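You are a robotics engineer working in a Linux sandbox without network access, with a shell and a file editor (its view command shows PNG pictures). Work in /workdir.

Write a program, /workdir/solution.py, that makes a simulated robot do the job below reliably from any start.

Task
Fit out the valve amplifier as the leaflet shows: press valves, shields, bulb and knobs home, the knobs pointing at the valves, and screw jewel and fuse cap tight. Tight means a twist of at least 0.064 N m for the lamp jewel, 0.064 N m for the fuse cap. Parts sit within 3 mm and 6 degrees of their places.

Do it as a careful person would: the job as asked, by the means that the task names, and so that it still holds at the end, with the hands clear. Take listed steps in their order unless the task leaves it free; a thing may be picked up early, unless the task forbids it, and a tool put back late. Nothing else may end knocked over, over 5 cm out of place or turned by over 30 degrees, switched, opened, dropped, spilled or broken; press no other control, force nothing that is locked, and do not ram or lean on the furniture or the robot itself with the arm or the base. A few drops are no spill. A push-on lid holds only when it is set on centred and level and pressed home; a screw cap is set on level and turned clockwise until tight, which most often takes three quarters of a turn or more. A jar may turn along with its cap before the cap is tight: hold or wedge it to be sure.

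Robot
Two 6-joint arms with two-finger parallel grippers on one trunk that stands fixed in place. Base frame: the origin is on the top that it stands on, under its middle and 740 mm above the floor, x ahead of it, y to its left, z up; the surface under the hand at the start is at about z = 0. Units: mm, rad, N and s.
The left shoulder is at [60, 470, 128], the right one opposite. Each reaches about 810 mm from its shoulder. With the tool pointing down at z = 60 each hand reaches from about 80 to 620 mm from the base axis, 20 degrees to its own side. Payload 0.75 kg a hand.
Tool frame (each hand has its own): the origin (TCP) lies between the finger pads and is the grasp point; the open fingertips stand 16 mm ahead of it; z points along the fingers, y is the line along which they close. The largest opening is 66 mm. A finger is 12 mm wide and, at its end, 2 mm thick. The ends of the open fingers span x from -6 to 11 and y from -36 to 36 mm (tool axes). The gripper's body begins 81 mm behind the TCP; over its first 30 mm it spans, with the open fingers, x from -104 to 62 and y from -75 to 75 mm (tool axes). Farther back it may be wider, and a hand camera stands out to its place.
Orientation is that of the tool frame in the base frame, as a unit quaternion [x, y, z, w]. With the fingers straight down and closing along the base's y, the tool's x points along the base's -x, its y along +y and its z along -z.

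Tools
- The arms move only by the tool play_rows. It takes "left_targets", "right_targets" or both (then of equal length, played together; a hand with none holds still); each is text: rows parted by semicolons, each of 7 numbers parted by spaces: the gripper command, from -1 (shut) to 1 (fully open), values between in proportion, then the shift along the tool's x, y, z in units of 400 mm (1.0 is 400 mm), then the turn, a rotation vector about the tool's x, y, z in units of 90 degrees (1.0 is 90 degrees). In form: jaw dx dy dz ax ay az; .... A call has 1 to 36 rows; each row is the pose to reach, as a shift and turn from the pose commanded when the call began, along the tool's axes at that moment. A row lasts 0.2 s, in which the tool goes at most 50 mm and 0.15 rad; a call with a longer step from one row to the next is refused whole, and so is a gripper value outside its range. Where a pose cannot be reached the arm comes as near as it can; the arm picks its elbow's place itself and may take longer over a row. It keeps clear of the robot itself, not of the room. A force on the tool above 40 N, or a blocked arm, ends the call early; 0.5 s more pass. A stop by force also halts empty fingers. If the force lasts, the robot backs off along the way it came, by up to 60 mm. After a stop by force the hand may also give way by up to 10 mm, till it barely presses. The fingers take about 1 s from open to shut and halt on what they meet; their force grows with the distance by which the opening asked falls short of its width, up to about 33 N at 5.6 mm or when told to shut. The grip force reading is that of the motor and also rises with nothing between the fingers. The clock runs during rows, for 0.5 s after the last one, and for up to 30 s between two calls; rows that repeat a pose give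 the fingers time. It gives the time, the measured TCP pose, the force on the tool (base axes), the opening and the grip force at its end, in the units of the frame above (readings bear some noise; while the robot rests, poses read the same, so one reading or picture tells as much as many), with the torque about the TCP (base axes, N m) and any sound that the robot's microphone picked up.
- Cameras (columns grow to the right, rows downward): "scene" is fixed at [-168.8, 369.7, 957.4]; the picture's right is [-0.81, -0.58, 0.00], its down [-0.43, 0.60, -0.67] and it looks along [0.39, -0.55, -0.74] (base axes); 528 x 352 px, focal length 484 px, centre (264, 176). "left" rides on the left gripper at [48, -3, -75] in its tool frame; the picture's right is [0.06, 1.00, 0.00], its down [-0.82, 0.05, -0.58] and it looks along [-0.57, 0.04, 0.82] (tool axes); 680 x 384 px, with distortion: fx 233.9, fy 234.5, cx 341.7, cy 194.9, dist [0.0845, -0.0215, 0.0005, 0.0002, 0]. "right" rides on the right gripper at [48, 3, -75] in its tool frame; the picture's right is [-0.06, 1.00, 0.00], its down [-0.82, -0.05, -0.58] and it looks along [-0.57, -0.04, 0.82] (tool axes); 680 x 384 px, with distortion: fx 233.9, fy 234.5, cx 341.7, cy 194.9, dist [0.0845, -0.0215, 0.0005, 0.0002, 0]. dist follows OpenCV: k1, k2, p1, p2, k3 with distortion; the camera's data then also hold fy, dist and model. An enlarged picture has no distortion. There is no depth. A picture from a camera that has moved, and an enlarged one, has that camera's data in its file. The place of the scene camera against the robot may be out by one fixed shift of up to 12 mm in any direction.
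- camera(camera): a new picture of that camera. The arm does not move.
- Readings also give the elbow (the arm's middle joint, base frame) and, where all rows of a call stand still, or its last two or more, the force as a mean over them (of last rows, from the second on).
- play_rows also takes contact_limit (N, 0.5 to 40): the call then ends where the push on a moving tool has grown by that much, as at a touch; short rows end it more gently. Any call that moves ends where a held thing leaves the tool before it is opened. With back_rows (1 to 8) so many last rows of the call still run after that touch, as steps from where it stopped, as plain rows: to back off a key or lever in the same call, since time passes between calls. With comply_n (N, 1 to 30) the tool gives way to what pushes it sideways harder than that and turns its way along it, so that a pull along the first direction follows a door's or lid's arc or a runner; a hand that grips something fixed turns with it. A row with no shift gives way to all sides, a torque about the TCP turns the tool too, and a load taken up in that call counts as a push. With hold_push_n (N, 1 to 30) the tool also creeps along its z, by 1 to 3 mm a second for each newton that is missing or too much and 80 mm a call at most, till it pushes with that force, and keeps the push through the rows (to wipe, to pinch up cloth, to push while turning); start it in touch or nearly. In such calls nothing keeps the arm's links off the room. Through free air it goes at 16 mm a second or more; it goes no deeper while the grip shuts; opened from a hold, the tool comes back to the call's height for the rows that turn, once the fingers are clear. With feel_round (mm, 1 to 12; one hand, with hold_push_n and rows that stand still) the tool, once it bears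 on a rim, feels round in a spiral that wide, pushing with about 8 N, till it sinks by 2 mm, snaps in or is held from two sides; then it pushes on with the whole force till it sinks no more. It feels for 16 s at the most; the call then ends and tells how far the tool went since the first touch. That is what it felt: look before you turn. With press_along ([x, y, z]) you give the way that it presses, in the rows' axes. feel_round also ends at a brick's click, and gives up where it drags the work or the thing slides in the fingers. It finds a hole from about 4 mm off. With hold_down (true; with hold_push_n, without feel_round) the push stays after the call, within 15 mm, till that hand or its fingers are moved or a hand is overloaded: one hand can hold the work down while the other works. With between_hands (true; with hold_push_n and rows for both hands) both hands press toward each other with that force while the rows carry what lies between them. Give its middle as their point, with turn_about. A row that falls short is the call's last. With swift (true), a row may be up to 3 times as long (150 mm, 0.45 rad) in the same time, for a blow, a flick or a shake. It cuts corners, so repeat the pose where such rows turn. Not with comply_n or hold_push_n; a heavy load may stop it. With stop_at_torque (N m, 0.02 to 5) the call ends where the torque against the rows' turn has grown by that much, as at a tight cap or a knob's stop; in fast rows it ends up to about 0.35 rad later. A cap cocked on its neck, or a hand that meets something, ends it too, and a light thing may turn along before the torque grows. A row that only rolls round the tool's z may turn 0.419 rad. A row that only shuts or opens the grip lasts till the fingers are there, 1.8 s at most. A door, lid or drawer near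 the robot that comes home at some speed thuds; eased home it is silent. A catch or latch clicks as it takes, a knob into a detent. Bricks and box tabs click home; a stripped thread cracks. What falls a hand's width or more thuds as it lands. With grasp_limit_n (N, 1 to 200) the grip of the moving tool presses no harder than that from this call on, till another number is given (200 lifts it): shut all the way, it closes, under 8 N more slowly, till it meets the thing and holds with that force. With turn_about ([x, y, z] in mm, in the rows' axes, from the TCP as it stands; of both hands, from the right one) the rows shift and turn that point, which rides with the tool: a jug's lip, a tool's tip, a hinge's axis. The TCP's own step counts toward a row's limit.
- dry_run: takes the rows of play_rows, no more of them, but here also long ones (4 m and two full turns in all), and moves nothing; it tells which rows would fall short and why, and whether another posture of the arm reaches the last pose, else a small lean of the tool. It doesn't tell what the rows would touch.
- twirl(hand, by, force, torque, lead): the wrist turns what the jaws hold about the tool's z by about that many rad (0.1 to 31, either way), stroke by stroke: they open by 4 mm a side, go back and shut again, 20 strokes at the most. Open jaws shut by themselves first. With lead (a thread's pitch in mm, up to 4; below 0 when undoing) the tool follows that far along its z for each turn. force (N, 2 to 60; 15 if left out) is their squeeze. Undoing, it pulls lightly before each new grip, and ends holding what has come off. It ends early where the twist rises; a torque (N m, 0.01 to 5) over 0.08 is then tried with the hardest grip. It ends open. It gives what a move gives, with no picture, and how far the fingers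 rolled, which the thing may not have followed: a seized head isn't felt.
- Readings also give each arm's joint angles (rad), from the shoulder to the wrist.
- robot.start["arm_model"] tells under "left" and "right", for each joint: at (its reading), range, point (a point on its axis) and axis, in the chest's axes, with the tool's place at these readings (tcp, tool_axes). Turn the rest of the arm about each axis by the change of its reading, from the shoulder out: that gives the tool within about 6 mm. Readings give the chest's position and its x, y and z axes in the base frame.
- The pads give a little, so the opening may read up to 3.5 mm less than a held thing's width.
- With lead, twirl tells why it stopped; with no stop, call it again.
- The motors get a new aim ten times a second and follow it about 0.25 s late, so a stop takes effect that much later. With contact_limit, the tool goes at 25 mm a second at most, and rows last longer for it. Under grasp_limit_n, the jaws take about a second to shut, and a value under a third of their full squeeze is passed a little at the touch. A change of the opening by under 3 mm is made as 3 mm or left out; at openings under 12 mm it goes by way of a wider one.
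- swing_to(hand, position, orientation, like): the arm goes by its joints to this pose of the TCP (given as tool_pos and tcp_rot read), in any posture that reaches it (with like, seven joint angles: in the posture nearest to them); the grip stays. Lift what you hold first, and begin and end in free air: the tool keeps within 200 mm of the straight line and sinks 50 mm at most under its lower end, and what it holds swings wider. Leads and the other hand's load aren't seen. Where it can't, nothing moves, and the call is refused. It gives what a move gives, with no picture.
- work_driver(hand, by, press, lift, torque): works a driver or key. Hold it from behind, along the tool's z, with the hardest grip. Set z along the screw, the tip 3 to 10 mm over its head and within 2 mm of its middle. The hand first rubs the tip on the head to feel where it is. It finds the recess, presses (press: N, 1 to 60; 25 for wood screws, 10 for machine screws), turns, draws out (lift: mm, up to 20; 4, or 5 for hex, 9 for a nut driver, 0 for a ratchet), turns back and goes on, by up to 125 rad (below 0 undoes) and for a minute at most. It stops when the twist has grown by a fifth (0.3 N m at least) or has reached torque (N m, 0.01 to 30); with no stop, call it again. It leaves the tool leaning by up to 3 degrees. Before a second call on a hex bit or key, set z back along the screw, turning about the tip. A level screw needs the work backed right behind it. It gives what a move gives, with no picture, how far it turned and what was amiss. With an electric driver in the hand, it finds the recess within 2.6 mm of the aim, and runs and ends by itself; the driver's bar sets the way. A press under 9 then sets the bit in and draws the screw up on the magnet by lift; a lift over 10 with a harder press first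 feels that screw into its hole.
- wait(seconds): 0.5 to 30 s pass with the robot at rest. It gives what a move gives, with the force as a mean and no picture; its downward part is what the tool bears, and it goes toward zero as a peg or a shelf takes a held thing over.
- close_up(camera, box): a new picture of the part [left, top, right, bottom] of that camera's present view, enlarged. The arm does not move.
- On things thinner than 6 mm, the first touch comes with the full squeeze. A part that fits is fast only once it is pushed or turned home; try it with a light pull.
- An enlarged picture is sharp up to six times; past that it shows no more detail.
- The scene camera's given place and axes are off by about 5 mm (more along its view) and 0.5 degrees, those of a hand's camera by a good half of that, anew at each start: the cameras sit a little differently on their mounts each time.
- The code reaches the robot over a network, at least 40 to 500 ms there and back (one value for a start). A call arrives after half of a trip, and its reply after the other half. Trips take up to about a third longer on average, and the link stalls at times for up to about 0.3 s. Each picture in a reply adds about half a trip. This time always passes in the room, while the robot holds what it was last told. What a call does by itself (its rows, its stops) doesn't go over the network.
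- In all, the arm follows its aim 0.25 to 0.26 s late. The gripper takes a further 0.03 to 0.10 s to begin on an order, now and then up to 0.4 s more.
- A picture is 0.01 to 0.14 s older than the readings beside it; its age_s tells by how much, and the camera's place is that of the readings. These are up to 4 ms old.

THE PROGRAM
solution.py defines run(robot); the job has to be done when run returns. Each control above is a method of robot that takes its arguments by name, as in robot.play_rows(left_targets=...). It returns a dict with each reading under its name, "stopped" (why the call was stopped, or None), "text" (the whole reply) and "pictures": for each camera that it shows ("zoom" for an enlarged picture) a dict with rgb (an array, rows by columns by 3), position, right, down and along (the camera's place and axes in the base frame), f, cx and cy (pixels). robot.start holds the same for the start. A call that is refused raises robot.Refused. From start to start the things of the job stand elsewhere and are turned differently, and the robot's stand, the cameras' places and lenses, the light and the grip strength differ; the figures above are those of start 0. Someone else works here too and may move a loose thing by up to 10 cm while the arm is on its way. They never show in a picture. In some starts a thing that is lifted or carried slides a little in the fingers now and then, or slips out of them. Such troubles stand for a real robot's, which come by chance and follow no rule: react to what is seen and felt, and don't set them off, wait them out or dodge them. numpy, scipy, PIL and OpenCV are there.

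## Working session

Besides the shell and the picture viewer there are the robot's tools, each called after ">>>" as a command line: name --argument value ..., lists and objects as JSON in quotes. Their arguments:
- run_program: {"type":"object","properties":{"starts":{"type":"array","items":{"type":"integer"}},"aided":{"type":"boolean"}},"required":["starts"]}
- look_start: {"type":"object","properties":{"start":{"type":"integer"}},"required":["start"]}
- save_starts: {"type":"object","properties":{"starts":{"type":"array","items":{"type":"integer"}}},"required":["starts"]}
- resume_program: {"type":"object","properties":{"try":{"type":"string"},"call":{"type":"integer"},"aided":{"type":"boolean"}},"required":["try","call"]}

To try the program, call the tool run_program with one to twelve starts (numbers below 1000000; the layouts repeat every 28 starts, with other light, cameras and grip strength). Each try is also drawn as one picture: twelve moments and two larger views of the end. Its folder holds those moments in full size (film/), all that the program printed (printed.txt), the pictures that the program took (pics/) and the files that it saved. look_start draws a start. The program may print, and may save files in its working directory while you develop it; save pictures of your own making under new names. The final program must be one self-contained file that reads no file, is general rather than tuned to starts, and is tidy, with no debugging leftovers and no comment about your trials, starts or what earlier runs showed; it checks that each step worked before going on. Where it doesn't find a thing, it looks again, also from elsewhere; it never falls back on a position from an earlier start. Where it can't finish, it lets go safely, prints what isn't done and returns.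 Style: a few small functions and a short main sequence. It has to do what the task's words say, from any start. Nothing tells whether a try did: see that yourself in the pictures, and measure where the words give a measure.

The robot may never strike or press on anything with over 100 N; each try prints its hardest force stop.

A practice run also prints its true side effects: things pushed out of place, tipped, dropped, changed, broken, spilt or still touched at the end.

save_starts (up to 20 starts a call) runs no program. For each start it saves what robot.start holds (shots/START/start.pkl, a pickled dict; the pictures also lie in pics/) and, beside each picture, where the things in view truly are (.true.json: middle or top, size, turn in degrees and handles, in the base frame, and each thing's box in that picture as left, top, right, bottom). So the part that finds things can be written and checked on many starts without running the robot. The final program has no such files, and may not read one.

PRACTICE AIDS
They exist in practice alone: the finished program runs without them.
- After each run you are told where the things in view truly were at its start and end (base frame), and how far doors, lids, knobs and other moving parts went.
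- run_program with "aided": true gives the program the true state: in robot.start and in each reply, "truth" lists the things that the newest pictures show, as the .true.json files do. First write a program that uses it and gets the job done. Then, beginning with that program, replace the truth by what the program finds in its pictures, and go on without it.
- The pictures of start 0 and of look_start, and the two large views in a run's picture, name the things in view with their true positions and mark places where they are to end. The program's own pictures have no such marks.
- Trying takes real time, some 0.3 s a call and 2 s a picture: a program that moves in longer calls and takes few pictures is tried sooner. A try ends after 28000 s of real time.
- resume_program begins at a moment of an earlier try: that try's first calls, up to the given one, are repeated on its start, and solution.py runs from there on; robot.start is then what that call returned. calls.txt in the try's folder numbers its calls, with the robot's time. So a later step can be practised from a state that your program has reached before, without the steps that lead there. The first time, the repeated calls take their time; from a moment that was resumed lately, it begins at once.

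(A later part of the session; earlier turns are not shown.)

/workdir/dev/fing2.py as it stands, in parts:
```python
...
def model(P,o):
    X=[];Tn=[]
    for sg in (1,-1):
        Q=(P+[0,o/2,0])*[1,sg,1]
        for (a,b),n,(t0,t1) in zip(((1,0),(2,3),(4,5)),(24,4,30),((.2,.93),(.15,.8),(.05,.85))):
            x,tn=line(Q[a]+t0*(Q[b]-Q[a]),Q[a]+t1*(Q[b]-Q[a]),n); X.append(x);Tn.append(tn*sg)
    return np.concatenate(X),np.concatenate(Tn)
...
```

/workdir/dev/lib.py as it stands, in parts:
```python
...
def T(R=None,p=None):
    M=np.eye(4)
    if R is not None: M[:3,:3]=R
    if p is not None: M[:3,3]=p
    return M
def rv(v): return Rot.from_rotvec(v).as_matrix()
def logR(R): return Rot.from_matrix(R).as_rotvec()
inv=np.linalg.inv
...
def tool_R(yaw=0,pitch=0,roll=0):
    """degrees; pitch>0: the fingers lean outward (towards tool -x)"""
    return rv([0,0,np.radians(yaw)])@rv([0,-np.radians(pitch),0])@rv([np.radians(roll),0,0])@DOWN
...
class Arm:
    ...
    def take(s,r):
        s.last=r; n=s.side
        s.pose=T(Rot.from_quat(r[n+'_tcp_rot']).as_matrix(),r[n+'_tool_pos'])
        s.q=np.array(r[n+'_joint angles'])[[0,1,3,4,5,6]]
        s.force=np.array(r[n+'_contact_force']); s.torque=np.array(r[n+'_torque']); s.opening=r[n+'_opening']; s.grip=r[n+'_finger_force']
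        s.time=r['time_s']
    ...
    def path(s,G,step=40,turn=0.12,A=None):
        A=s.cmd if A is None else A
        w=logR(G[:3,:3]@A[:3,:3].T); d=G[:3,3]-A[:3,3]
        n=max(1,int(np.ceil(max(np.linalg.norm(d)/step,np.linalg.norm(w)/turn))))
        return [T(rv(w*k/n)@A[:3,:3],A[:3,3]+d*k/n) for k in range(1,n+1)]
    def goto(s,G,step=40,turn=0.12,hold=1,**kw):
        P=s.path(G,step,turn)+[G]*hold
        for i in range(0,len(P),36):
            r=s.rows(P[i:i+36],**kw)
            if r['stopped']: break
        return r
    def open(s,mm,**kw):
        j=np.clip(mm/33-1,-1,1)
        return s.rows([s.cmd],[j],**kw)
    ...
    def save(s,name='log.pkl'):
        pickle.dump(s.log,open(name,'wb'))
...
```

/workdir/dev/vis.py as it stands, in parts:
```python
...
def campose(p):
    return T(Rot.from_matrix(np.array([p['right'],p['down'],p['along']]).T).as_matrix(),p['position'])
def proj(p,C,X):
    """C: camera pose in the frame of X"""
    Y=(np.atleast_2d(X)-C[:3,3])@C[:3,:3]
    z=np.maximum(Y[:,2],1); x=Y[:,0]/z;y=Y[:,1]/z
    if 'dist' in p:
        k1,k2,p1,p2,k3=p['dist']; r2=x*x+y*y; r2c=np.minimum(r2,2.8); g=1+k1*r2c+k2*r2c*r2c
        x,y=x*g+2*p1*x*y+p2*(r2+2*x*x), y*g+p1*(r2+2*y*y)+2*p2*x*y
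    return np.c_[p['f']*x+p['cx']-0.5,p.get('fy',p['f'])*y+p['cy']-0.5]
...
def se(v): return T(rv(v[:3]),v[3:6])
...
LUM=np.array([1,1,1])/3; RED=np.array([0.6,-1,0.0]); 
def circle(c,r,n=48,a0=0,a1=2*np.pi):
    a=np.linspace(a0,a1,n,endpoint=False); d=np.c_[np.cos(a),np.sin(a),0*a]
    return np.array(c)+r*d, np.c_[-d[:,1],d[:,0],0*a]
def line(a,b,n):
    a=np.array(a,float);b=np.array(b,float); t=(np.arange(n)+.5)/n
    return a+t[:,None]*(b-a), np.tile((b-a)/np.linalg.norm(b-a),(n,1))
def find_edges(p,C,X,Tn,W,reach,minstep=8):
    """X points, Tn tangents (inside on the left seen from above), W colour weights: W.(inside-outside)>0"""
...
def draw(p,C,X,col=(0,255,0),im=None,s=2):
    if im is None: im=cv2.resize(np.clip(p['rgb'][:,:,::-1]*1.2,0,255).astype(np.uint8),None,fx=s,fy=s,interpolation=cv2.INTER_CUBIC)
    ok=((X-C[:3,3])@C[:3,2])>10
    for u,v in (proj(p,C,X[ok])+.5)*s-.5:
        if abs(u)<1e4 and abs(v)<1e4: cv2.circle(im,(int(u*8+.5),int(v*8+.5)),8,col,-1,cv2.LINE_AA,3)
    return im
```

View /workdir/view/a.png

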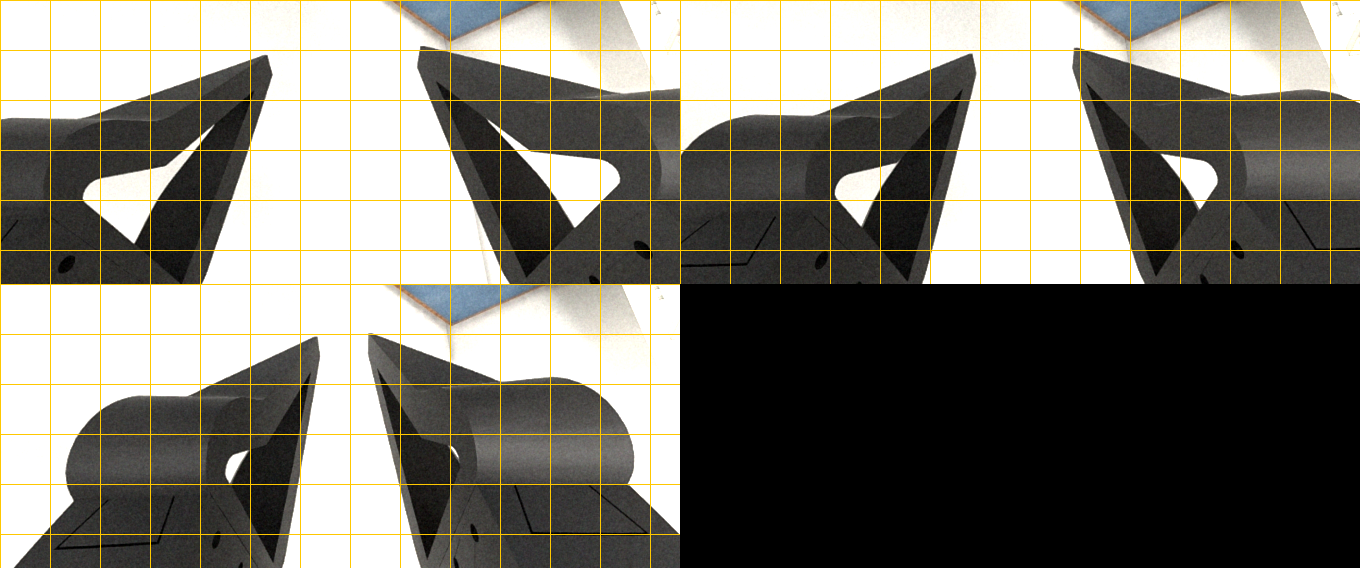

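```bash
cd /workdir/dev; cat > montage.py <<'E'
import numpy as np
def mont(ims, cols):
    h=max(i.shape[0] for i in ims); w=max(i.shape[1] for i in ims)
    rows=(len(ims)+cols-1)//cols
    M=np.zeros((rows*h,cols*w,3),np.uint8)
    for i,im in enumerate(ims):
        M[i//cols*h:i//cols*h+im.shape[0],i%cols*w:i%cols*w+im.shape[1]]=im
    return M
E
cat > per.py <<'E'
from vis import *
H=46.0
G=dict(y1=126,y2=80,y3=34,y4=-18,y5=-70,y6=-124,hb=15.6,hs=9.55,Rb=16.0,Rs=10.6,Fb=20.05,Fs=15.6,xb=-29,xf=-78.9,yl=152,yr=-152,xs=-56,s0=128,ds=44,zs=12.6,yp=-91.3,zp=10.7,Rp=9.6,yf=-133.2,zf=17,Rf=8,tk=0.8,tw=0.4,Hh=46,xo=-80,bore=11.5,bors=7.5,ch=1.0)
def chassis_edges(g=G,extra=False):
    F=[]
    def add(xt,w): F.append((xt[0],xt[1],np.tile(w,(len(xt[0]),1))))
    for k in range(6):
        y=g[f'y{k+1}']; big=k>2
        add(circle([0,y,H+(g['hb'] if big else g['hs'])],g['Rb'] if big else g['Rs'],40),LUM)
        add(circle([0,y,H+g['tk']],g['Fb'] if big else g['Fs'],16,np.pi/2,3*np.pi/2),np.array([-1.5,-1.5,3]))
    c=[[g['xb'],g['yr'],H],[g['xb'],g['yl'],H],[g['xf'],g['yl'],H],[g['xf'],g['yr'],H]]
    for k in range(4): add(line(c[k],c[(k+1)%4],[100,20][k%2]),RED)
    for k in range(5):
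        y=g['s0']-k*g['ds']; w=g['tw']
        add(circle([g['xs'],y,H+g['zs']],3,8,-np.pi/2,np.pi/2),np.array([.5,.7,-1]))
        add(line([g['xs']+20,y+w,H],[g['xs']+25,y+w,H],5),-LUM)
        add(line([g['xs']+25,y-w,H],[g['xs']+20,y-w,H],5),-LUM)
    add(circle([g['xs'],g['yp'],H+g['zp']],g['Rp'],24),LUM)
    return [np.concatenate(x) for x in zip(*F)]
CH=chassis_edges()
def fit(p,model,sigma,reaches,v=None,minstep=8,mask=None):
    """model(v)->X,Tn,W in camera frame"""
    I=np.eye(4); sigma=np.array(sigma,float); v=np.zeros(len(sigma)) if v is None else np.array(v,float)
    z=p['f']/234
    for reach in reaches:
        X,Tn,W=model(v); q,n,ok,b=find_edges(p,I,X,Tn,W,reach*z,minstep)
        if mask is not None: ok&=mask(q)
        q,n=q[ok],n[ok]
        res=lambda v:((proj(p,I,model(v)[0][ok])-q)*n).sum(1)
        r=res(v); J=np.array([(res(v+1e-3*sigma*e)-r)/1e-3 for e in np.eye(len(v))]).T
        d=np.zeros(len(v)); sc=max(reach*z/3,0.4)
        for it in range(6):
            e=r+J@d; w=1/(1+(e/(sc*(1.5 if it<2 else 1)))**2)**2/(4*sc*sc)
            A=J.T@(w[:,None]*J)+np.eye(len(v)); d=-np.linalg.solve(A,J.T@(w*r)+v/sigma)
        v=v+d*sigma
    good=np.zeros(len(ok),bool); good[ok]=np.abs(r+J@d)<max(0.7,.35*z)
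    return v,good,np.linalg.inv(A)*np.outer(sigma,sigma)
def xf(M,E): return E[0]@M[:3,:3].T+M[:3,3],E[1]@M[:3,:3].T,E[2]
def fit_cam(p,C,E,ang=3,mm=8,reaches=(10,7,5,3,2,1.5,1.2),pivot=(0,0,100)):
    """C: camera in object frame"""
    Pv=T(None,pivot); Pi=inv(Pv); O=inv(C)
    pose=lambda v:Pv@se(v)@Pi@O
    v,good,cov=fit(p,lambda v:xf(pose(v),E),[np.radians(ang)]*3+[mm]*3,reaches)
    return inv(pose(v)),good,cov
def plan_view(p,C,z,s=2.0,x0=60,x1=700,y0=-700,y1=260):
    X,Y=np.meshgrid(np.arange(x0,x1,s),np.arange(y0,y1,s),indexing='ij')
    P=np.c_[X.ravel(),Y.ravel(),np.full(X.size,z)]
    uv=proj(p,C,P).astype(np.float32).reshape(*X.shape,2)
    return cv2.remap(p['rgb'],uv[...,0],uv[...,1],cv2.INTER_LINEAR).astype(np.float32),X,Y
def find_rect(m,X,Y,size,yaws,rim=14):
    s=X[1,0]-X[0,0]; best=(-9,)
    k=int(np.hypot(*size)/2+rim)//int(s)+1; u,w=np.meshgrid(np.arange(-k,k+1)*s,np.arange(-k,k+1)*s,indexing='ij')
    for yaw in yaws:
        c,sn=np.cos(yaw),np.sin(yaw); d=np.maximum(np.abs(c*u+sn*w)-size[0]/2,np.abs(c*w-sn*u)-size[1]/2)
        a=(d<0).astype(np.float32); b=((d>0)&(d<rim)).astype(np.float32)
        sc=cv2.filter2D(m.astype(np.float32),-1,a/a.sum()-b/b.sum(),borderType=cv2.BORDER_CONSTANT)
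        i=np.unravel_index(sc.argmax(),sc.shape)
        if sc[i]>best[0]: best=(sc[i],T(rv([0,0,yaw]),[X[i],Y[i],0]))
    return best
def find_chassis(p,C):
    im,X,Y=plan_view(p,C,H); r,g,b=im.transpose(2,0,1)
    red=(r>1.45*g+3)&(g<1.3*b+3)
    sc,W=find_rect(red,X,Y,(50,304),np.radians(np.arange(-40,41,2)))
    return sc,W@T(None,[54,0,0])
E
python3 - <<'E'
from per import *
from montage import mont
ims=[]
for s in range(12):
    L=pickle.load(open(f'/workdir/runs/005_start{s}/log.pkl','rb')); p=L[0]; C=campose(p)
    t=time.time(); sc,W=find_chassis(p,C); t1=time.time()
    Cc,good,cov=fit_cam(p,inv(W)@C,CH,4,15,pivot=(0,-130,330))
    W2=C@inv(Cc)
    print(s,round(sc,2),W[:3,3],W2[:3,3],np.degrees(logR(W2[:3,:3])),good.sum(),len(good),round(t1-t,2),round(time.time()-t1,2))
    if s in (1,5,7,9): ims.append(draw(p,Cc,CH[0][good],im=draw(p,Cc,CH[0][~good],(0,0,255)))[:400,350:1150])
cv2.imwrite('/workdir/view/a.png',mont(ims,2))
E
```

```text
0 0.71 [ 385.87 -203.77    0.  ] [ 385.53 -203.86    2.26] [ 0.83 -1.15 -3.07] 619 690 1.16 0.03
1 0.67 [ 383.87 -213.77    0.  ] [ 385.15 -214.68    7.71] [-1.14 -2.01 -4.3 ] 623 690 1.16 0.03
2 0.67 [ 373.87 -209.77    0.  ] [ 372.08 -207.93    2.59] [ 0.38  0.68 -2.99] 599 690 1.16 0.03
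3 0.7 [ 361.97 -190.12    0.  ] [ 358.98 -197.11    9.96] [2.32 1.99 3.21] 619 690 1.14 0.03
4 0.71 [ 394. -230.    0.] [ 395.16 -227.91    8.31] [-2.86 -3.21  0.04] 606 690 1.14 0.03
5 0.67 [ 383.97 -209.88    0.  ] [ 382.76 -210.01    7.65] [-0.28 -1.69 -1.24] 619 690 1.14 0.03
6 0.71 [ 375.97 -218.12    0.  ] [ 376.81 -217.51    4.17] [-1.81 -0.46  1.79] 621 690 1.15 0.03
7 0.67 [ 382. -204.    0.] [ 382.75 -205.29    4.34] [ 0.56 -0.33  0.14] 583 690 1.16 0.03
8 0.71 [ 373.97 -196.12    0.  ] [ 373.77 -198.6     4.08] [1.55 0.35 1.54] 616 690 1.14 0.03
9 0.67 [ 388. -208.    0.] [ 388.3  -206.65    7.72] [-0.48 -1.57  0.19] 588 690 1.16 0.03
10 0.76 [ 372. -202.    0.] [ 370.16 -204.89    6.16] [0.72 0.89 0.  ] 630 690 1.16 0.03
11 0.75 [ 358. -216.    0.] [ 355.86 -217.61    2.9 ] [ 0.4   3.17 -0.46] 622 690 1.16 0.03
```

View /workdir/view/a.png

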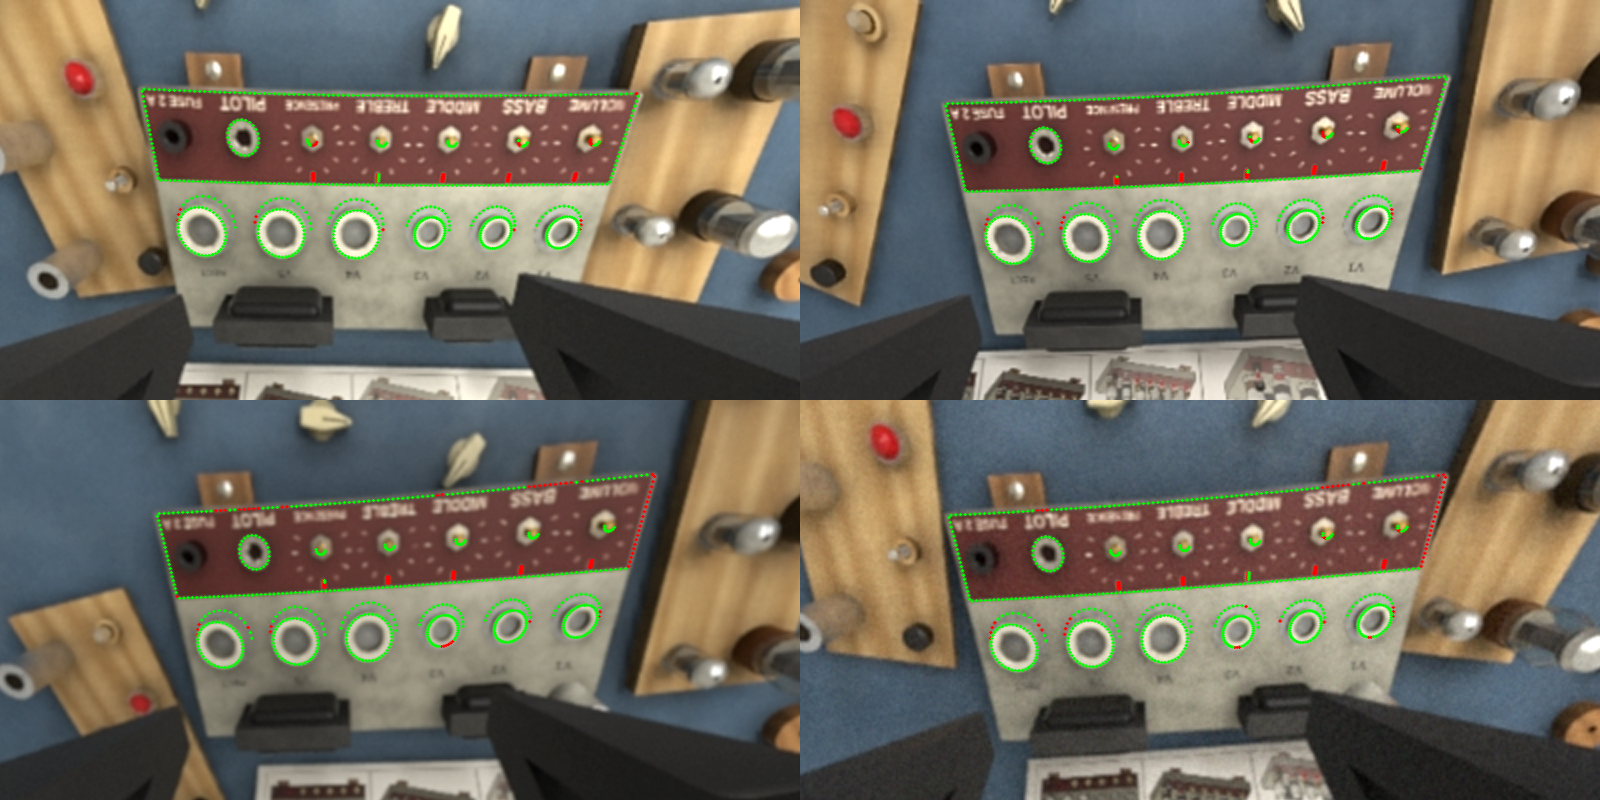

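```bash
cd /workdir; cat > solution.py <<'E'
import sys; sys.path.insert(0,'/workdir/dev')
from per import *
def run(robot):
    a=Arm(robot); rng=np.random.default_rng(int(robot.start['right_tool_pos'][0]*10))
    G=T(tool_R(0,0),[330,-240,330])
    r=robot.swing_to(hand='right',position=list(G[:3,3]),orientation=list(Rot.from_matrix(G[:3,:3]).as_quat())); a.take(r); a.cmd=G
    p=a.pic(tag='B'); sc,W=find_chassis(p,campose(p))
    G=T(tool_R(-50,35),[260,-520,300]); a.goto(G); a.pic(tag='wall'); a.open(22); a.pic(tag='wall'); a.open(44); a.pic(tag='wall')
    a.goto(T(tool_R(0,0),[330,-240,250]))
    n=0
    while n<45:
        yaw=rng.uniform(-50,70); pitch=rng.choice([0,0,15,30]); y=rng.uniform(-130,130); z=rng.uniform(150,230)
        if n%9==8: yaw=rng.choice([-100,110]); pitch=0; y*=.4
        back=(z+30)*np.tan(np.radians(pitch))*.9
        pos=W[:3,3]+[-35-back*np.cos(np.radians(yaw)),y-back*np.sin(np.radians(yaw)),z]
        G=T(tool_R(yaw,pitch),pos); q,e=a.kin.ik(G,a.q)
        if e>1 or q[4]<0.4 or pos[0]<150: continue
        a.goto(G); a.pic(tag='p'); n+=1
    out=[]
    for k in range(60):
        if k%20==0:
            G0=T(tool_R([40,0,20][k//20],[30,0,15][k//20]),W[:3,3]+[-50,[100,-100,0][k//20],170]); a.goto(G0); G=G0
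        else:
            G=G0@se(np.r_[rng.normal(0,.01,3),rng.normal(0,3,3)]); a.goto(G,hold=k%3)
        a.pic(tag='small') if k%2==0 else None
        out.append((a.cmd.copy(),a.pose.copy(),a.q.copy(),a.force.copy(),a.torque.copy(),k%3))
    for p in a.log: p.pop('im',None)
    a.save(); pickle.dump(out,open('small.pkl','wb'))
E
```

```text
(no output)
```

>>> run_program --starts '[0,3,4,9]'

```text
start 0: the program ran to its end; ended at 200 s after 189 calls; force stops 0; side effects: none; picture: runs/006_start0/film.png
truly, at the start (base frame, mm): glass fuse middle [365.0, -450.0, 24.0], turned -72.0 degrees; small valve middle [212.0, -6.0, 43.0], turned -86.0 degrees; valve shield middle [277.0, -535.0, 40.0], turned -72.0 degrees; small valve middle [297.0, 0.0, 43.0], turned -86.0 degrees; valve shield middle [353.0, -511.0, 40.0], turned -72.0 degrees; small valve middle [382.0, 6.0, 43.0], turned -86.0 degrees; valve shield middle [429.0, -486.0, 40.0], turned -72.0 degrees; power valve middle [209.0, 48.0, 49.0], turned -86.0 degrees; power valve middle [293.0, 54.0, 49.0], turned -86.0 degrees; rectifier valve middle [378.0, 60.0, 57.0], turned -86.0 degrees; pilot bulb middle [251.0, -487.0, 21.0], turned -72.0 degrees; lamp jewel middle [308.0, -469.0, 20.0], turned -72.0 degrees; fuse cap middle [422.0, -431.0, 17.0], turned -72.0 degrees; pointer knob middle [166.0, -122.0, 8.0], turned -55.0 degrees; pointer knob middle [279.0, -182.0, 8.0], turned -154.0 degrees; pointer knob middle [184.0, -200.0, 8.0], turned -115.0 degrees
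truly, at the end (base frame, mm): small valve middle [212.0, -6.0, 43.0], turned -86.0 degrees; valve shield middle [277.0, -535.0, 40.0], turned -72.0 degrees; small valve middle [297.0, 0.0, 43.0], turned -86.0 degrees; valve shield middle [353.0, -511.0, 40.0], turned -72.0 degrees; small valve middle [382.0, 6.0, 43.0], turned -86.0 degrees; valve shield middle [429.0, -486.0, 40.0], turned -72.0 degrees; power valve middle [209.0, 48.0, 49.0], turned -86.0 degrees; power valve middle [293.0, 54.0, 49.0], turned -86.0 degrees; rectifier valve middle [378.0, 60.0, 57.0], turned -86.0 degrees; lamp jewel middle [308.0, -469.0, 20.0], turned -72.0 degrees; fuse cap middle [422.0, -431.0, 17.0], turned -72.0 degrees; pointer knob middle [166.0, -122.0, 8.0], turned -55.0 degrees; pointer knob middle [279.0, -182.0, 8.0], turned -154.0 degrees; pointer knob middle [184.0, -200.0, 8.0], turned -115.0 degrees; pointer knob middle [244.0, -266.0, 8.0], turned -53.0 degrees; pointer knob middle [161.0, -278.0, 8.0], turned -96.0 degrees

start 3: the program ran to its end; ended at 196 s after 189 calls; force stops 0; side effects: none; picture: runs/006_start3/film.png
truly, at the start (base frame, mm): glass fuse middle [355.0, -412.0, 24.0], turned -72.0 degrees; small valve middle [265.0, 6.0, 43.0], turned -85.0 degrees; valve shield middle [266.0, -497.0, 40.0], turned -72.0 degrees; small valve middle [349.0, 14.0, 43.0], turned -85.0 degrees; valve shield middle [343.0, -472.0, 40.0], turned -72.0 degrees; small valve middle [434.0, 22.0, 43.0], turned -85.0 degrees; valve shield middle [419.0, -448.0, 40.0], turned -72.0 degrees; power valve middle [260.0, 60.0, 49.0], turned -85.0 degrees; power valve middle [344.0, 68.0, 49.0], turned -85.0 degrees; rectifier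 valve middle [429.0, 75.0, 57.0], turned -85.0 degrees; pilot bulb middle [241.0, -448.0, 21.0], turned -72.0 degrees; lamp jewel middle [298.0, -430.0, 20.0], turned -72.0 degrees; fuse cap middle [412.0, -394.0, 17.0], turned -72.0 degrees; pointer knob middle [280.0, -183.0, 8.0], turned -57.0 degrees; pointer knob middle [214.0, -159.0, 8.0], turned -103.0 degrees; pointer knob middle [193.0, -200.0, 8.0], turned -87.0 degrees
truly, at the end (base frame, mm): glass fuse middle [355.0, -412.0, 24.0], turned -72.0 degrees; small valve middle [265.0, 6.0, 43.0], turned -85.0 degrees; valve shield middle [266.0, -497.0, 40.0], turned -72.0 degrees; small valve middle [349.0, 14.0, 43.0], turned -85.0 degrees; valve shield middle [343.0, -472.0, 40.0], turned -72.0 degrees; small valve middle [434.0, 22.0, 43.0], turned -85.0 degrees; valve shield middle [419.0, -448.0, 40.0], turned -72.0 degrees; power valve middle [260.0, 60.0, 49.0], turned -85.0 degrees; power valve middle [344.0, 68.0, 49.0], turned -85.0 degrees; rectifier valve middle [429.0, 75.0, 57.0], turned -85.0 degrees; lamp jewel middle [298.0, -430.0, 20.0], turned -72.0 degrees; fuse cap middle [412.0, -394.0, 17.0], turned -72.0 degrees; pointer knob middle [280.0, -183.0, 8.0], turned -57.0 degrees; pointer knob middle [214.0, -159.0, 8.0], turned -103.0 degrees; pointer knob middle [193.0, -200.0, 8.0], turned -87.0 degrees; pointer knob middle [284.0, -235.0, 8.0], turned -34.0 degrees

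start 4: the program ran to its end; ended at 227 s after 189 calls; force stops 0; side effects: none; picture: runs/006_start4/film.png
truly, at the start (base frame, mm): glass fuse middle [354.0, -450.0, 24.0], turned -94.0 degrees; small valve middle [165.0, -3.0, 43.0], turned -93.0 degrees; valve shield middle [240.0, -495.0, 40.0], turned -94.0 degrees; small valve middle [250.0, -8.0, 43.0], turned -93.0 degrees; valve shield middle [320.0, -501.0, 40.0], turned -94.0 degrees; small valve middle [335.0, -12.0, 43.0], turned -93.0 degrees; valve shield middle [400.0, -507.0, 40.0], turned -94.0 degrees; power valve middle [168.0, 51.0, 49.0], turned -93.0 degrees; power valve middle [253.0, 46.0, 49.0], turned -93.0 degrees; rectifier valve middle [338.0, 41.0, 57.0], turned -93.0 degrees; lamp jewel middle [294.0, -445.0, 20.0], turned -94.0 degrees; fuse cap middle [413.0, -454.0, 17.0], turned -94.0 degrees; pointer knob middle [163.0, -102.0, 8.0], turned -45.0 degrees; pointer knob middle [174.0, -181.0, 8.0], turned -147.0 degrees; pointer knob middle [230.0, -204.0, 8.0], turned -64.0 degrees; pointer knob middle [207.0, -259.0, 8.0], turned -6.0 degrees
truly, at the end (base frame, mm): small valve middle [165.0, -3.0, 43.0], turned -93.0 degrees; valve shield middle [240.0, -495.0, 40.0], turned -94.0 degrees; small valve middle [250.0, -8.0, 43.0], turned -93.0 degrees; valve shield middle [320.0, -501.0, 40.0], turned -94.0 degrees; small valve middle [335.0, -12.0, 43.0], turned -93.0 degrees; valve shield middle [400.0, -507.0, 40.0], turned -94.0 degrees; power valve middle [168.0, 51.0, 49.0], turned -93.0 degrees; power valve middle [253.0, 46.0, 49.0], turned -93.0 degrees; rectifier valve middle [338.0, 41.0, 57.0], turned -93.0 degrees; lamp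 jewel middle [294.0, -445.0, 20.0], turned -94.0 degrees; fuse cap middle [413.0, -454.0, 17.0], turned -94.0 degrees; pointer knob middle [163.0, -102.0, 8.0], turned -45.0 degrees; pointer knob middle [174.0, -181.0, 8.0], turned -147.0 degrees; pointer knob middle [230.0, -204.0, 8.0], turned -64.0 degrees; pointer knob middle [207.0, -259.0, 8.0], turned -6.0 degrees; pointer knob middle [173.0, -332.0, 8.0], turned -117.0 degrees

start 9: the program ran to its end; ended at 221 s after 189 calls; force stops 0; side effects: none; picture: runs/006_start9/film.png
truly, at the start (base frame, mm): glass fuse middle [320.0, -409.0, 24.0], turned -100.0 degrees; small valve middle [218.0, 7.0, 43.0], turned -101.0 degrees; valve shield middle [202.0, -442.0, 40.0], turned -100.0 degrees; small valve middle [302.0, -9.0, 43.0], turned -101.0 degrees; valve shield middle [281.0, -457.0, 40.0], turned -100.0 degrees; small valve middle [385.0, -25.0, 43.0], turned -101.0 degrees; valve shield middle [360.0, -471.0, 40.0], turned -100.0 degrees; power valve middle [229.0, 60.0, 49.0], turned -101.0 degrees; power valve middle [312.0, 44.0, 49.0], turned -101.0 degrees; rectifier valve middle [396.0, 28.0, 57.0], turned -101.0 degrees; lamp jewel middle [261.0, -398.0, 20.0], turned -100.0 degrees; fuse cap middle [379.0, -420.0, 17.0], turned -100.0 degrees; pointer knob middle [162.0, -117.0, 8.0], turned -43.0 degrees; pointer knob middle [255.0, -155.0, 8.0], turned -138.0 degrees; pointer knob middle [196.0, -209.0, 8.0], turned -82.0 degrees; pointer knob middle [244.0, -254.0, 8.0], turned 0.0 degrees
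truly, at the end (base frame, mm): small valve middle [218.0, 7.0, 43.0], turned -101.0 degrees; valve shield middle [202.0, -442.0, 40.0], turned -100.0 degrees; small valve middle [302.0, -9.0, 43.0], turned -101.0 degrees; valve shield middle [281.0, -457.0, 40.0], turned -100.0 degrees; small valve middle [385.0, -25.0, 43.0], turned -101.0 degrees; valve shield middle [360.0, -471.0, 40.0], turned -100.0 degrees; power valve middle [229.0, 60.0, 49.0], turned -101.0 degrees; power valve middle [312.0, 44.0, 49.0], turned -101.0 degrees; rectifier valve middle [396.0, 28.0, 57.0], turned -101.0 degrees; lamp jewel middle [261.0, -398.0, 20.0], turned -100.0 degrees; fuse cap middle [379.0, -420.0, 17.0], turned -100.0 degrees; pointer knob middle [162.0, -117.0, 8.0], turned -43.0 degrees; pointer knob middle [255.0, -155.0, 8.0], turned -138.0 degrees; pointer knob middle [196.0, -209.0, 8.0], turned -82.0 degrees; pointer knob middle [244.0, -254.0, 8.0], turned 0.0 degrees; pointer knob middle [155.0, -271.0, 8.0], turned -136.0 degrees
```

```bash
cd /workdir/dev; cat >> per.py <<'E'
FING=np.array([[18.2,23.77,-33.71],[7.79,2.94,16],[7.79,-.08,16],[-1.2,-.15,16],[-1.2,-.25,16],[-25.72,6.72,-49.75]])
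def finger_edges(o):
    X=[];Tn=[]
    for sg in (1,-1):
        Q=(FING+[0,o/2,0])*[1,sg,1]
        for a,n,(t0,t1) in zip((0,2,4),(24,4,30),((.2,.93),(.15,.8),(.05,.85))):
            x,tn=line(Q[a]+t0*(Q[a+1]-Q[a]),Q[a]+t1*(Q[a+1]-Q[a]),n); X.append(x);Tn.append(tn*sg)
    X=np.concatenate(X); return X,np.concatenate(Tn),np.tile(-LUM,(len(X),1))
def fitn(views,sigma,reaches,v=None,minstep=8):
    """views: list of (pic, model)"""
    I=np.eye(4); sigma=np.array(sigma,float); v=np.zeros(len(sigma)) if v is None else np.array(v,float)
    for reach in reaches:
        R=[];JJ=[];n_all=0
        for p,model in views:
            z=p['f']/234
            X,Tn,W=model(v); q,n,ok,b=find_edges(p,I,X,Tn,W,min(reach*z,40),minstep); q,n=q[ok],n[ok]; n_all+=len(ok)
            res=lambda v:((proj(p,I,model(v)[0][ok])-q)*n).sum(1)
            r=res(v); R.append(r); JJ.append(np.array([(res(v+1e-3*sigma*e)-r)/1e-3 for e in np.eye(len(v))]).T)
        r=np.concatenate(R);J=np.concatenate(JJ)
        d=np.zeros(len(v)); sc=max(reach/3,0.4)
        for it in range(6):
            e=r+J@d; w=1/(1+(e/(sc*(1.5 if it<2 else 1)))**2)**2/(4*sc*sc)
            A=J.T@(w[:,None]*J)+np.eye(len(v)); d=-np.linalg.solve(A,J.T@(w*r)+v/sigma)
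        v=v+d*sigma
    return v,(np.abs(r+J@d)<.7).sum()/n_all,np.linalg.inv(A)*np.outer(sigma,sigma)
def fit_mount(pics):
    M0=inv(pics[0]['pose'])@campose(pics[0])
    mk=lambda v:T(rv(v[:3])@M0[:3,:3],M0[:3,3]+v[3:])
    v,frac,cov=fitn([(p,lambda v,E=finger_edges(p['opening']):xf(inv(mk(v)),E)) for p in pics],[.006]*3+[5]*3,(30,25,20,12,6,3,2,1.2),minstep=15)
    return mk(v),frac,v
E
cat > err0.py <<'E'
from per import *
out={}
for s in (0,3,4,9):
    L=pickle.load(open(f'/workdir/runs/006_start{s}/log.pkl','rb'))
    M,frac,v=fit_mount(L[1:4]); print(s,frac,np.degrees(v[:3]),v[3:])
    p=L[0]; sc,W=find_chassis(p,campose(p)); Cc,good,cov=fit_cam(p,inv(W)@campose(p),CH,4,15,pivot=(0,-130,330))
    D=inv(p['pose'])@W@Cc   # camera in read tool frame
    rec=[]
    for p in [L[0]]+L[4:]:
        best=None
        for D0 in (M,D):
          for r0 in ((25,16,10,7,5,3,2,1.5,1.2),(10,7,5,3,2,1.5,1.2)):
            c=fit_cam(p,inv(W)@p['pose']@D0,CH,4,10,r0)
            if best is None or c[1].sum()>best[1].sum(): best=c
        Cc,good,cov=best
        rec.append(dict(q=p['q'],pose=p['pose'],cmd=p['cmd'],C=Cc,n=good.sum(),cov=cov,tag=p['tag'],Crep=campose(p)))
    print([int(r['n']) for r in rec])
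    out[s]=dict(M=M,W=W,rec=rec)
pickle.dump(out,open('err0.pkl','wb'))
E
python3 err0.py
```

```text
0 0.9971264367816092 [ 0.21 -0.07 -0.01] [ 3.25  0.12 -2.2 ]
[621, 506, 590, 542, 415, 441, 559, 313, 572, 342, 367, 444, 603, 604, 575, 552, 556, 438, 304, 494, 458, 396, 501, 291, 405, 525, 479, 263, 492, 387, 384, 489, 420, 436, 531, 497, 469, 515, 497, 437, 549, 407, 570, 489, 464, 251, 195, 200, 216, 205, 200, 188, 191, 187, 218, 212, 541, 540, 530, 533, 535, 548, 520, 529, 529, 545, 478, 481, 472, 486, 469, 474, 463, 457, 472, 462]
3 1.0 [ 0.03  0.08 -0.  ] [-0.62  0.89  4.96]
[625, 607, 444, 539, 485, 545, 496, 580, 403, 110, 501, 431, 411, 482, 456, 549, 366, 401, 423, 454, 435, 487, 323, 539, 522, 72, 545, 284, 578, 595, 363, 434, 597, 465, 464, 539, 387, 547, 519, 407, 67, 336, 450, 339, 482, 341, 38, 177, 42, 41, 35, 202, 193, 198, 49, 43, 518, 507, 501, 519, 523, 500, 522, 515, 479, 524, 501, 492, 521, 515, 500, 494, 505, 497, 500, 485]
4 1.0 [-0.25 -0.14  0.48] [-3.53  1.57  3.05]
[608, 485, 431, 293, 282, 389, 491, 396, 464, 430, 318, 328, 300, 274, 323, 544, 466, 422, 330, 425, 428, 117, 333, 245, 362, 187, 255, 417, 457, 324, 147, 474, 419, 443, 405, 334, 376, 504, 510, 575, 279, 383, 570, 463, 482, 370, 37, 48, 45, 47, 38, 238, 227, 44, 46, 39, 527, 526, 514, 525, 533, 518, 519, 527, 534, 515, 487, 474, 482, 473, 491, 467, 483, 479, 482, 484]
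9 0.9971264367816092 [0.16 0.07 0.54] [ 1.68 -2.5   3.72]
[590, 582, 435, 503, 296, 487, 581, 438, 456, 268, 561, 424, 585, 343, 269, 323, 374, 341, 385, 432, 575, 411, 509, 372, 402, 336, 591, 264, 321, 385, 454, 333, 527, 481, 362, 237, 309, 437, 592, 577, 376, 380, 431, 484, 396, 301, 182, 196, 180, 177, 184, 184, 189, 205, 204, 186, 539, 536, 523, 536, 522, 538, 537, 529, 534, 506, 487, 474, 486, 457, 484, 478, 480, 484, 477, 472]
```

```bash
cd /workdir/dev; cat > err1.py <<'E'
from per import *
out=pickle.load(open('err0.pkl','rb'))
def grav(kin,q):
    # gravity moment proxies about each joint
    M=np.eye(4);A=[];P=[]
    for i in range(6):
        A.append(M[:3,:3]@kin.ax[i]); P.append(M[:3,:3]@kin.pt[i]+M[:3,3]); R=rv(kin.ax[i]*(q[i]-kin.at[i])); M=M@T(R,kin.pt[i]-R@kin.pt[i])
    M=M@kin.T0
    ms=[(1,.8,(P[1]+P[2])/2+.15*(P[2]-P[1])),(2,.3,(P[2]+P[3])/2),(3,.4,(P[3]+P[4])/2),(5,.8,M[:3,3]-120*M[:3,2])]
    return np.array([sum(m*np.cross(c-P[i],[0,0,-9.81e-3])@A[i] for j,m,c in ms if j>=i) for i in range(6)])
if __name__=='__main__':
 for s,o in out.items():
    st=pickle.load(open(f'/workdir/shots/{s}/start.pkl','rb')); kin=Kin(st,'right')
    rec=[r for r in o['rec'] if r['n']>170]; M=o['M']
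    qs=np.array([kin.ik(r['pose'],r['q'])[0] for r in rec]); qc=np.array([kin.ik(r['cmd'],r['q'])[0] for r in rec]); g=np.array([grav(kin,q) for q in qs])
    print('start',s,'q ik-read',np.round((qs-[r['q'] for r in rec]).mean(0)*1e3,1),np.round((qs-[r['q'] for r in rec]).std(0)*1e3,1))
    lag=qs-qc
    for name,use in (('off',0),('off+grav',1),('+tilt',2),('+lag',3),('+sign g',4)):
        def res(v):
            W=o['W']@se(np.r_[v[24:26]*(use>=2),v[:4]]); Mm=M@se(v[16:22]); R=[]
            for r,q,gi,l in zip(rec,qs,g,lag):
                D=inv(kin.fk(q+v[4:10]+(use>=1)*v[10:16]*gi+(use>=3)*v[26:32]*np.tanh(l/.002)+(use>=4)*v[32:38]*np.tanh(gi/.05)))@W@r['C']@inv(Mm)
                R.append(np.r_[logR(D[:3,:3])*200,D[:3,3]])
            return np.r_[np.ravel(R),v[4:10]/.05*.3,v[10:16]/.02*.3,v[16:19]/.003*.3,v[19:22]/1*.3,v[22:38]/.02*.3]
        f=least_squares(res,np.zeros(38),loss='soft_l1',x_scale='jac',max_nfev=8); v=f.x; R=f.fun[:6*len(rec)].reshape(-1,6)
        print(' ',name,'rms deg',np.degrees(R[:,:3].std(0)/200),'mm',R[:,3:].std(0))
        if use in(0,1,4): print('     W',v[1:4],np.degrees(v[24:26]),'off',np.degrees(v[4:10]),'g',np.degrees(v[10:16]),'M',np.degrees(v[16:19]),v[19:22],'lag',np.degrees(v[26:32]),'sg',np.degrees(v[32:38]))
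E
time python3 err1.py
```

```text
start 0 q ik-read [-0.1 -0.6  1.2  0.2 -0.5  0.2] [0.8 0.8 1.1 1.  1.3 1.5]
  off rms deg [0.24 0.34 0.1 ] mm [1.02 0.91 0.53]
     W [ -7.45 -11.69  -0.19] [0. 0.] off [-0.9   0.07  0.12 -0.28  1.01 -1.25] g [ 0.  0.  0. -0. -0. -0.] M [ 0.13  1.   -1.09] [-1.28 -3.33  0.93] lag [0. 0. 0. 0. 0. 0.] sg [0. 0. 0. 0. 0. 0.]
  off+grav rms deg [0.23 0.32 0.11] mm [1.29 1.03 0.46]
     W [ -7.48 -11.18  -0.17] [0. 0.] off [-0.84  0.1   0.11 -0.27  0.87 -1.22] g [ 0.   -0.01  0.03 -0.97 -1.32  0.05] M [ 0.34  0.87 -1.1 ] [-0.88 -3.37  0.3 ] lag [0. 0. 0. 0. 0. 0.] sg [0. 0. 0. 0. 0. 0.]
  +tilt rms deg [0.21 0.32 0.13] mm [1.31 0.9  0.42]
  +lag rms deg [0.21 0.32 0.13] mm [1.28 0.9  0.43]
  +sign g rms deg [0.22 0.31 0.15] mm [1.28 0.91 0.43]
     W [ -6.59 -10.23   0.82] [ 0.17 -0.3 ] off [-0.8   0.04  0.09 -0.26  0.63 -1.31] g [ 0.   -0.03  0.03 -0.08 -0.03  0.02] M [ 0.2   0.9  -1.17] [-1.01 -2.51  0.85] lag [ 0.03 -0.01 -0.03  0.01 -0.01 -0.02] sg [-0.    0.04  0.09 -0.23 -0.21  0.36]
start 3 q ik-read [-0.  -0.6  0.9  0.3 -0.4  0.6] [0.8 0.9 1.2 1.2 1.4 1.1]
  off rms deg [0.6  0.68 0.31] mm [0.81 0.98 0.66]
     W [ 10.12 -14.63   1.97] [0. 0.] off [ 1.81  0.33  0.08 -2.28 -0.62  0.79] g [-0. -0. -0. -0.  0.  0.] M [-0.92 -1.05  0.61] [ 2.41 -2.86 -0.32] lag [0. 0. 0. 0. 0. 0.] sg [0. 0. 0. 0. 0. 0.]
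  off+grav rms deg [0.36 0.47 0.2 ] mm [1.52 0.84 0.51]
     W [ 10.81 -16.73   1.9 ] [0. 0.] off [ 2.24  0.32  0.03 -2.8  -0.79  1.2 ] g [ 0.    0.03  0.01 -0.71  0.59 -0.04] M [-0.39 -1.17  1.12] [-0.24 -1.55 -0.49] lag [0. 0. 0. 0. 0. 0.] sg [0. 0. 0. 0. 0. 0.]
  +tilt rms deg [1.17 0.82 0.49] mm [2.41 2.85 2.69]
  +lag rms deg [1.16 0.83 0.49] mm [2.43 2.82 2.65]
  +sign g rms deg [1.18 0.82 0.48] mm [2.49 2.84 2.64]
     W [  4.8  -10.52   0.64] [0.82 1.56] off [ 0.66  0.05  0.03 -0.29 -0.22  0.01] g [-0.    0.01  0.01 -0.58 -0.83 -0.02] M [-0.89 -0.06 -0.07] [ 5.12 -2.08 -0.54] lag [-0.03  0.07  0.05  0.02  0.02 -0.04] sg [-0.    0.05  0.03 -0.08 -0.11 -0.33]
start 4 q ik-read [ 0.7  0.3  0.2 -0.2 -0.6  0.5] [0.7 0.8 1.  1.1 1.2 1.4]
  off rms deg [0.51 0.65 0.19] mm [1.95 2.75 0.94]
     W [-13.48  17.91   0.81] [0. 0.] off [-1.99  0.14  0.13  3.69  0.39  0.03] g [ 0. -0.  0. -0. -0. -0.] M [0.75 0.61 0.16] [-1.42  0.87  0.37] lag [0. 0. 0. 0. 0. 0.] sg [0. 0. 0. 0. 0. 0.]
  off+grav rms deg [0.53 0.68 0.19] mm [2.03 2.83 0.95]
     W [-13.44  16.55   0.56] [0. 0.] off [-1.98  0.05  0.09  3.61  0.37  0.06] g [0.   0.02 0.03 0.74 0.35 0.04] M [0.72 0.65 0.24] [-2.32  1.22  0.48] lag [0. 0. 0. 0. 0. 0.] sg [0. 0. 0. 0. 0. 0.]
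  +tilt rms deg [0.5  0.6  0.25] mm [2.05 3.01 1.57]
  +lag rms deg [0.53 0.62 0.27] mm [2.13 3.02 1.75]
  +sign g rms deg [0.5  0.6  0.26] mm [2.09 3.02 1.8 ]
     W [-8.48 13.88  0.26] [-1.18 -0.98] off [-1.7   0.01 -0.06  2.88  0.25  0.15] g [-0.    0.09 -0.01  0.12  1.21  0.02] M [ 0.3  -0.07 -0.06] [-0.53  0.81  0.38] lag [-0.02 -0.06  0.1  -0.09  0.01 -0.01] sg [-0.    0.01 -0.06 -0.28 -0.01  0.3 ]
start 9 q ik-read [-0.2 -0.2  0.2 -0.1  0.1 -0.1] [1.  0.9 1.2 1.2 1.1 1.6]
  off rms deg [0.41 0.49 0.13] mm [0.99 0.7  0.88]
     W [-13.05  -1.6    8.38] [0. 0.] off [-0.38 -0.45 -0.29  1.19  1.15 -0.46] g [-0. -0.  0. -0.  0. -0.] M [0.46 0.25 0.07] [-0.41  2.48 -1.65] lag [0. 0. 0. 0. 0. 0.] sg [0. 0. 0. 0. 0. 0.]
  off+grav rms deg [0.36 0.46 0.14] mm [0.99 0.74 0.93]
     W [-13.84  -2.     7.71] [0. 0.] off [-0.4  -0.5  -0.02  1.16  1.08 -0.36] g [-0.    0.01  0.    0.63 -1.49  0.06] M [0.45 0.34 0.05] [-0.38  2.7  -2.33] lag [0. 0. 0. 0. 0. 0.] sg [0. 0. 0. 0. 0. 0.]
  +tilt rms deg [0.35 0.43 0.13] mm [1.02 0.74 0.7 ]
  +lag rms deg [0.34 0.43 0.12] mm [1.03 0.74 0.7 ]
  +sign g rms deg [0.33 0.43 0.11] mm [1.05 0.76 0.7 ]
     W [-11.98  -2.92   8.87] [-0.21 -0.59] off [-0.28 -0.38 -0.08  0.84  1.06 -0.36] g [-0.    0.03  0.02 -0.07 -0.59 -0.01] M [ 0.2   0.24 -0.02] [-0.59  1.91 -2.18] lag [-0.01  0.02 -0.02 -0.01 -0.04 -0.06] sg [ 0.   -0.37 -0.08  0.12 -0.03 -0.12]
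real	2m2.885s
user	2m17.067s
sys	0m0.108s
```

```bash
cd /workdir/dev; cat > err2.py <<'E'
from err1 import *
import sys
def gn(res,n,its=5):
    v=np.zeros(n)
    for it in range(its):
        r=res(v)
        if it<2: J=np.array([(res(v+1e-4*e)-r)/1e-4 for e in np.eye(n)]).T
        w=1/(1+(r/(3 if it>1 else 30))**2)
        v=v-np.linalg.solve(J.T@(w[:,None]*J),J.T@(w*r))
    return v,res(v)
if __name__=='__main__':
 for s,o in out.items():
    st=pickle.load(open(f'/workdir/shots/{s}/start.pkl','rb')); kin=Kin(st,'right')
    rec=[r for r in o['rec'] if r['n']>170]; M=o['M']
    qs=np.array([r['q'] for r in rec]); qc=np.array([kin.ik(r['cmd'],r['q'])[0] for r in rec]); g=np.array([grav(kin,q) for q in qs]); lag=qs-qc
    print('start',s)
    for name,use in (('off',0),('off+grav',1),('+tilt',2),('+lag',3),('+sign g',4)):
        def res(v):
            W=o['W']@se(np.r_[v[24:26]*(use>=2),v[0],v[1:4]*100]); Mm=M@se(v[16:22]); R=[]
            for r,q,gi,l in zip(rec,qs,g,lag):
                D=inv(kin.fk(q+v[4:10]+(use>=1)*v[10:16]*gi+(use>=3)*v[26:32]*np.tanh(l/.002)+(use>=4)*v[32:38]*np.tanh(gi/.05)))@W@r['C']@inv(Mm)
                R.append(np.r_[logR(D[:3,:3])*200,D[:3,3]])
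            return np.r_[np.ravel(R),v[4:10]/.05*.3,v[10:16]/.05*.3,v[16:19]/.003*.3,v[19:22]/1*.3,v[22:38]/.02*.3]
        v,f=gn(res,38); R=f[:6*len(rec)].reshape(-1,6)
        print(' ',name,'rms deg',np.degrees(R[:,:3].std(0)/200),'mm',R[:,3:].std(0))
        if use in(1,4): print('     W',v[1:4]*100,np.degrees(v[24:26]),'off',np.degrees(v[4:10]),'g',np.degrees(v[10:16]),'M',np.degrees(v[16:19]),v[19:22],'\n     lag',np.degrees(v[26:32]),'sg',np.degrees(v[32:38]))
E
time python3 err2.py
```

```text
start 0
  off rms deg [0.23 0.34 0.07] mm [0.74 0.51 0.52]
  off+grav rms deg [0.21 0.32 0.07] mm [0.69 0.51 0.52]
     W [-12.75  -7.98   9.42] [0. 0.] off [ 0.09 -0.49 -0.15 -0.32  1.24 -3.11] g [ 0.    0.02  0.12 -0.63 -1.67  0.02] M [0.3  0.27 0.12] [-0.66  3.25 -3.77] 
     lag [0. 0. 0. 0. 0. 0.] sg [0. 0. 0. 0. 0. 0.]
  +tilt rms deg [0.2  0.31 0.07] mm [0.69 0.51 0.53]
  +lag rms deg [0.2  0.31 0.07] mm [0.68 0.5  0.52]
  +sign g rms deg [0.2  0.31 0.07] mm [0.68 0.5  0.52]
     W [-11.87  -7.87  10.82] [ 0.07 -0.19] off [ 0.06 -0.5  -0.28 -0.36  1.27 -3.16] g [ 0.    0.03  0.15 -1.09 -1.53  0.08] M [0.26 0.24 0.12] [-0.69  3.19 -3.87] 
     lag [-0.01 -0.02 -0.03 -0.   -0.01 -0.03] sg [ 0.   -0.08 -0.05  0.05 -0.01  0.25]
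start 3
  off rms deg [0.25 0.35 0.09] mm [0.64 0.65 0.41]
  off+grav rms deg [0.25 0.31 0.08] mm [0.62 0.59 0.41]
     W [ 19.18 -30.58   6.78] [0. 0.] off [ 0.03 -0.26  0.02 -3.52 -0.83  2.93] g [ 0.    0.05  0.2  -0.57 -1.53 -0.05] M [-0.03  0.08  0.11] [-0.4   2.46 -3.99] 
     lag [0. 0. 0. 0. 0. 0.] sg [0. 0. 0. 0. 0. 0.]
  +tilt rms deg [0.25 0.3  0.07] mm [0.64 0.61 0.4 ]
  +lag rms deg [0.25 0.29 0.07] mm [0.65 0.61 0.4 ]
  +sign g rms deg [0.25 0.3  0.07] mm [0.65 0.61 0.4 ]
     W [ 19.59 -29.16   9.68] [ 0.3  -0.17] off [ 0.06 -0.39  0.1  -3.44 -0.79  2.89] g [ 0.    0.03  0.14 -0.77 -1.83 -0.02] M [-0.02  0.11  0.12] [-0.4   2.82 -4.42] 
     lag [-0.03  0.01 -0.01 -0.05 -0.01 -0.04] sg [ 0.   -0.06  0.02 -0.03  0.02 -0.07]
start 4
  off rms deg [0.34 0.54 0.12] mm [2.03 2.78 0.96]
  off+grav rms deg [0.32 0.55 0.13] mm [2.02 2.84 0.92]
     W [-25.55  30.48  10.21] [0. 0.] off [ 0.09 -0.52 -0.55  4.41  1.11 -0.27] g [ 0.    0.06  0.09 -1.12 -1.16 -0.07] M [ 0.42  0.06 -0.09] [ 0.25  3.62 -3.59] 
     lag [0. 0. 0. 0. 0. 0.] sg [0. 0. 0. 0. 0. 0.]
  +tilt rms deg [0.32 0.54 0.13] mm [2.04 2.83 0.94]
  +lag rms deg [0.32 0.55 0.13] mm [2.03 2.82 0.92]
  +sign g rms deg [0.32 0.54 0.13] mm [2.03 2.82 0.93]
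     W [-25.9   31.21  11.45] [0.16 0.02] off [ 0.09 -0.45 -0.19  4.51  1.13 -0.34] g [ 0.    0.05 -0.   -1.76 -1.36 -0.07] M [ 0.43  0.07 -0.06] [ 0.24  4.01 -4.02] 
     lag [-0.02  0.   -0.02 -0.01  0.01 -0.01] sg [ 0.   -0.07 -0.03  0.09  0.   -0.23]
start 9
  off rms deg [0.42 0.49 0.13] mm [1.06 0.74 0.9 ]
  off+grav rms deg [0.37 0.45 0.13] mm [1.01 0.68 0.93]
     W [-17.45   0.22  13.95] [0. 0.] off [ 0.23 -0.99  0.74  1.09  1.48 -0.53] g [ 0.    0.04 -0.23 -0.37 -2.2   0.27] M [0.6  0.27 0.21] [-0.42  5.36 -5.3 ] 
     lag [0. 0. 0. 0. 0. 0.] sg [0. 0. 0. 0. 0. 0.]
  +tilt rms deg [0.26 0.44 0.12] mm [1.03 0.62 0.68]
  +lag rms deg [0.25 0.44 0.11] mm [1.01 0.63 0.67]
  +sign g rms deg [0.24 0.43 0.11] mm [1.04 0.66 0.67]
     W [-12.43   1.79  25.46] [ 0.63 -1.32] off [ 0.2  -1.5  -0.73  0.91  1.64 -0.78] g [ 0.    0.02  0.04 -2.68 -1.95 -0.17] M [0.37 0.19 0.18] [-0.71  5.78 -6.7 ] 
     lag [-0.05  0.02 -0.03 -0.04 -0.02 -0.05] sg [ 0.   -0.24 -0.12  0.15 -0.04 -0.56]
real	0m34.594s
user	0m40.066s
sys	0m0.056s
```

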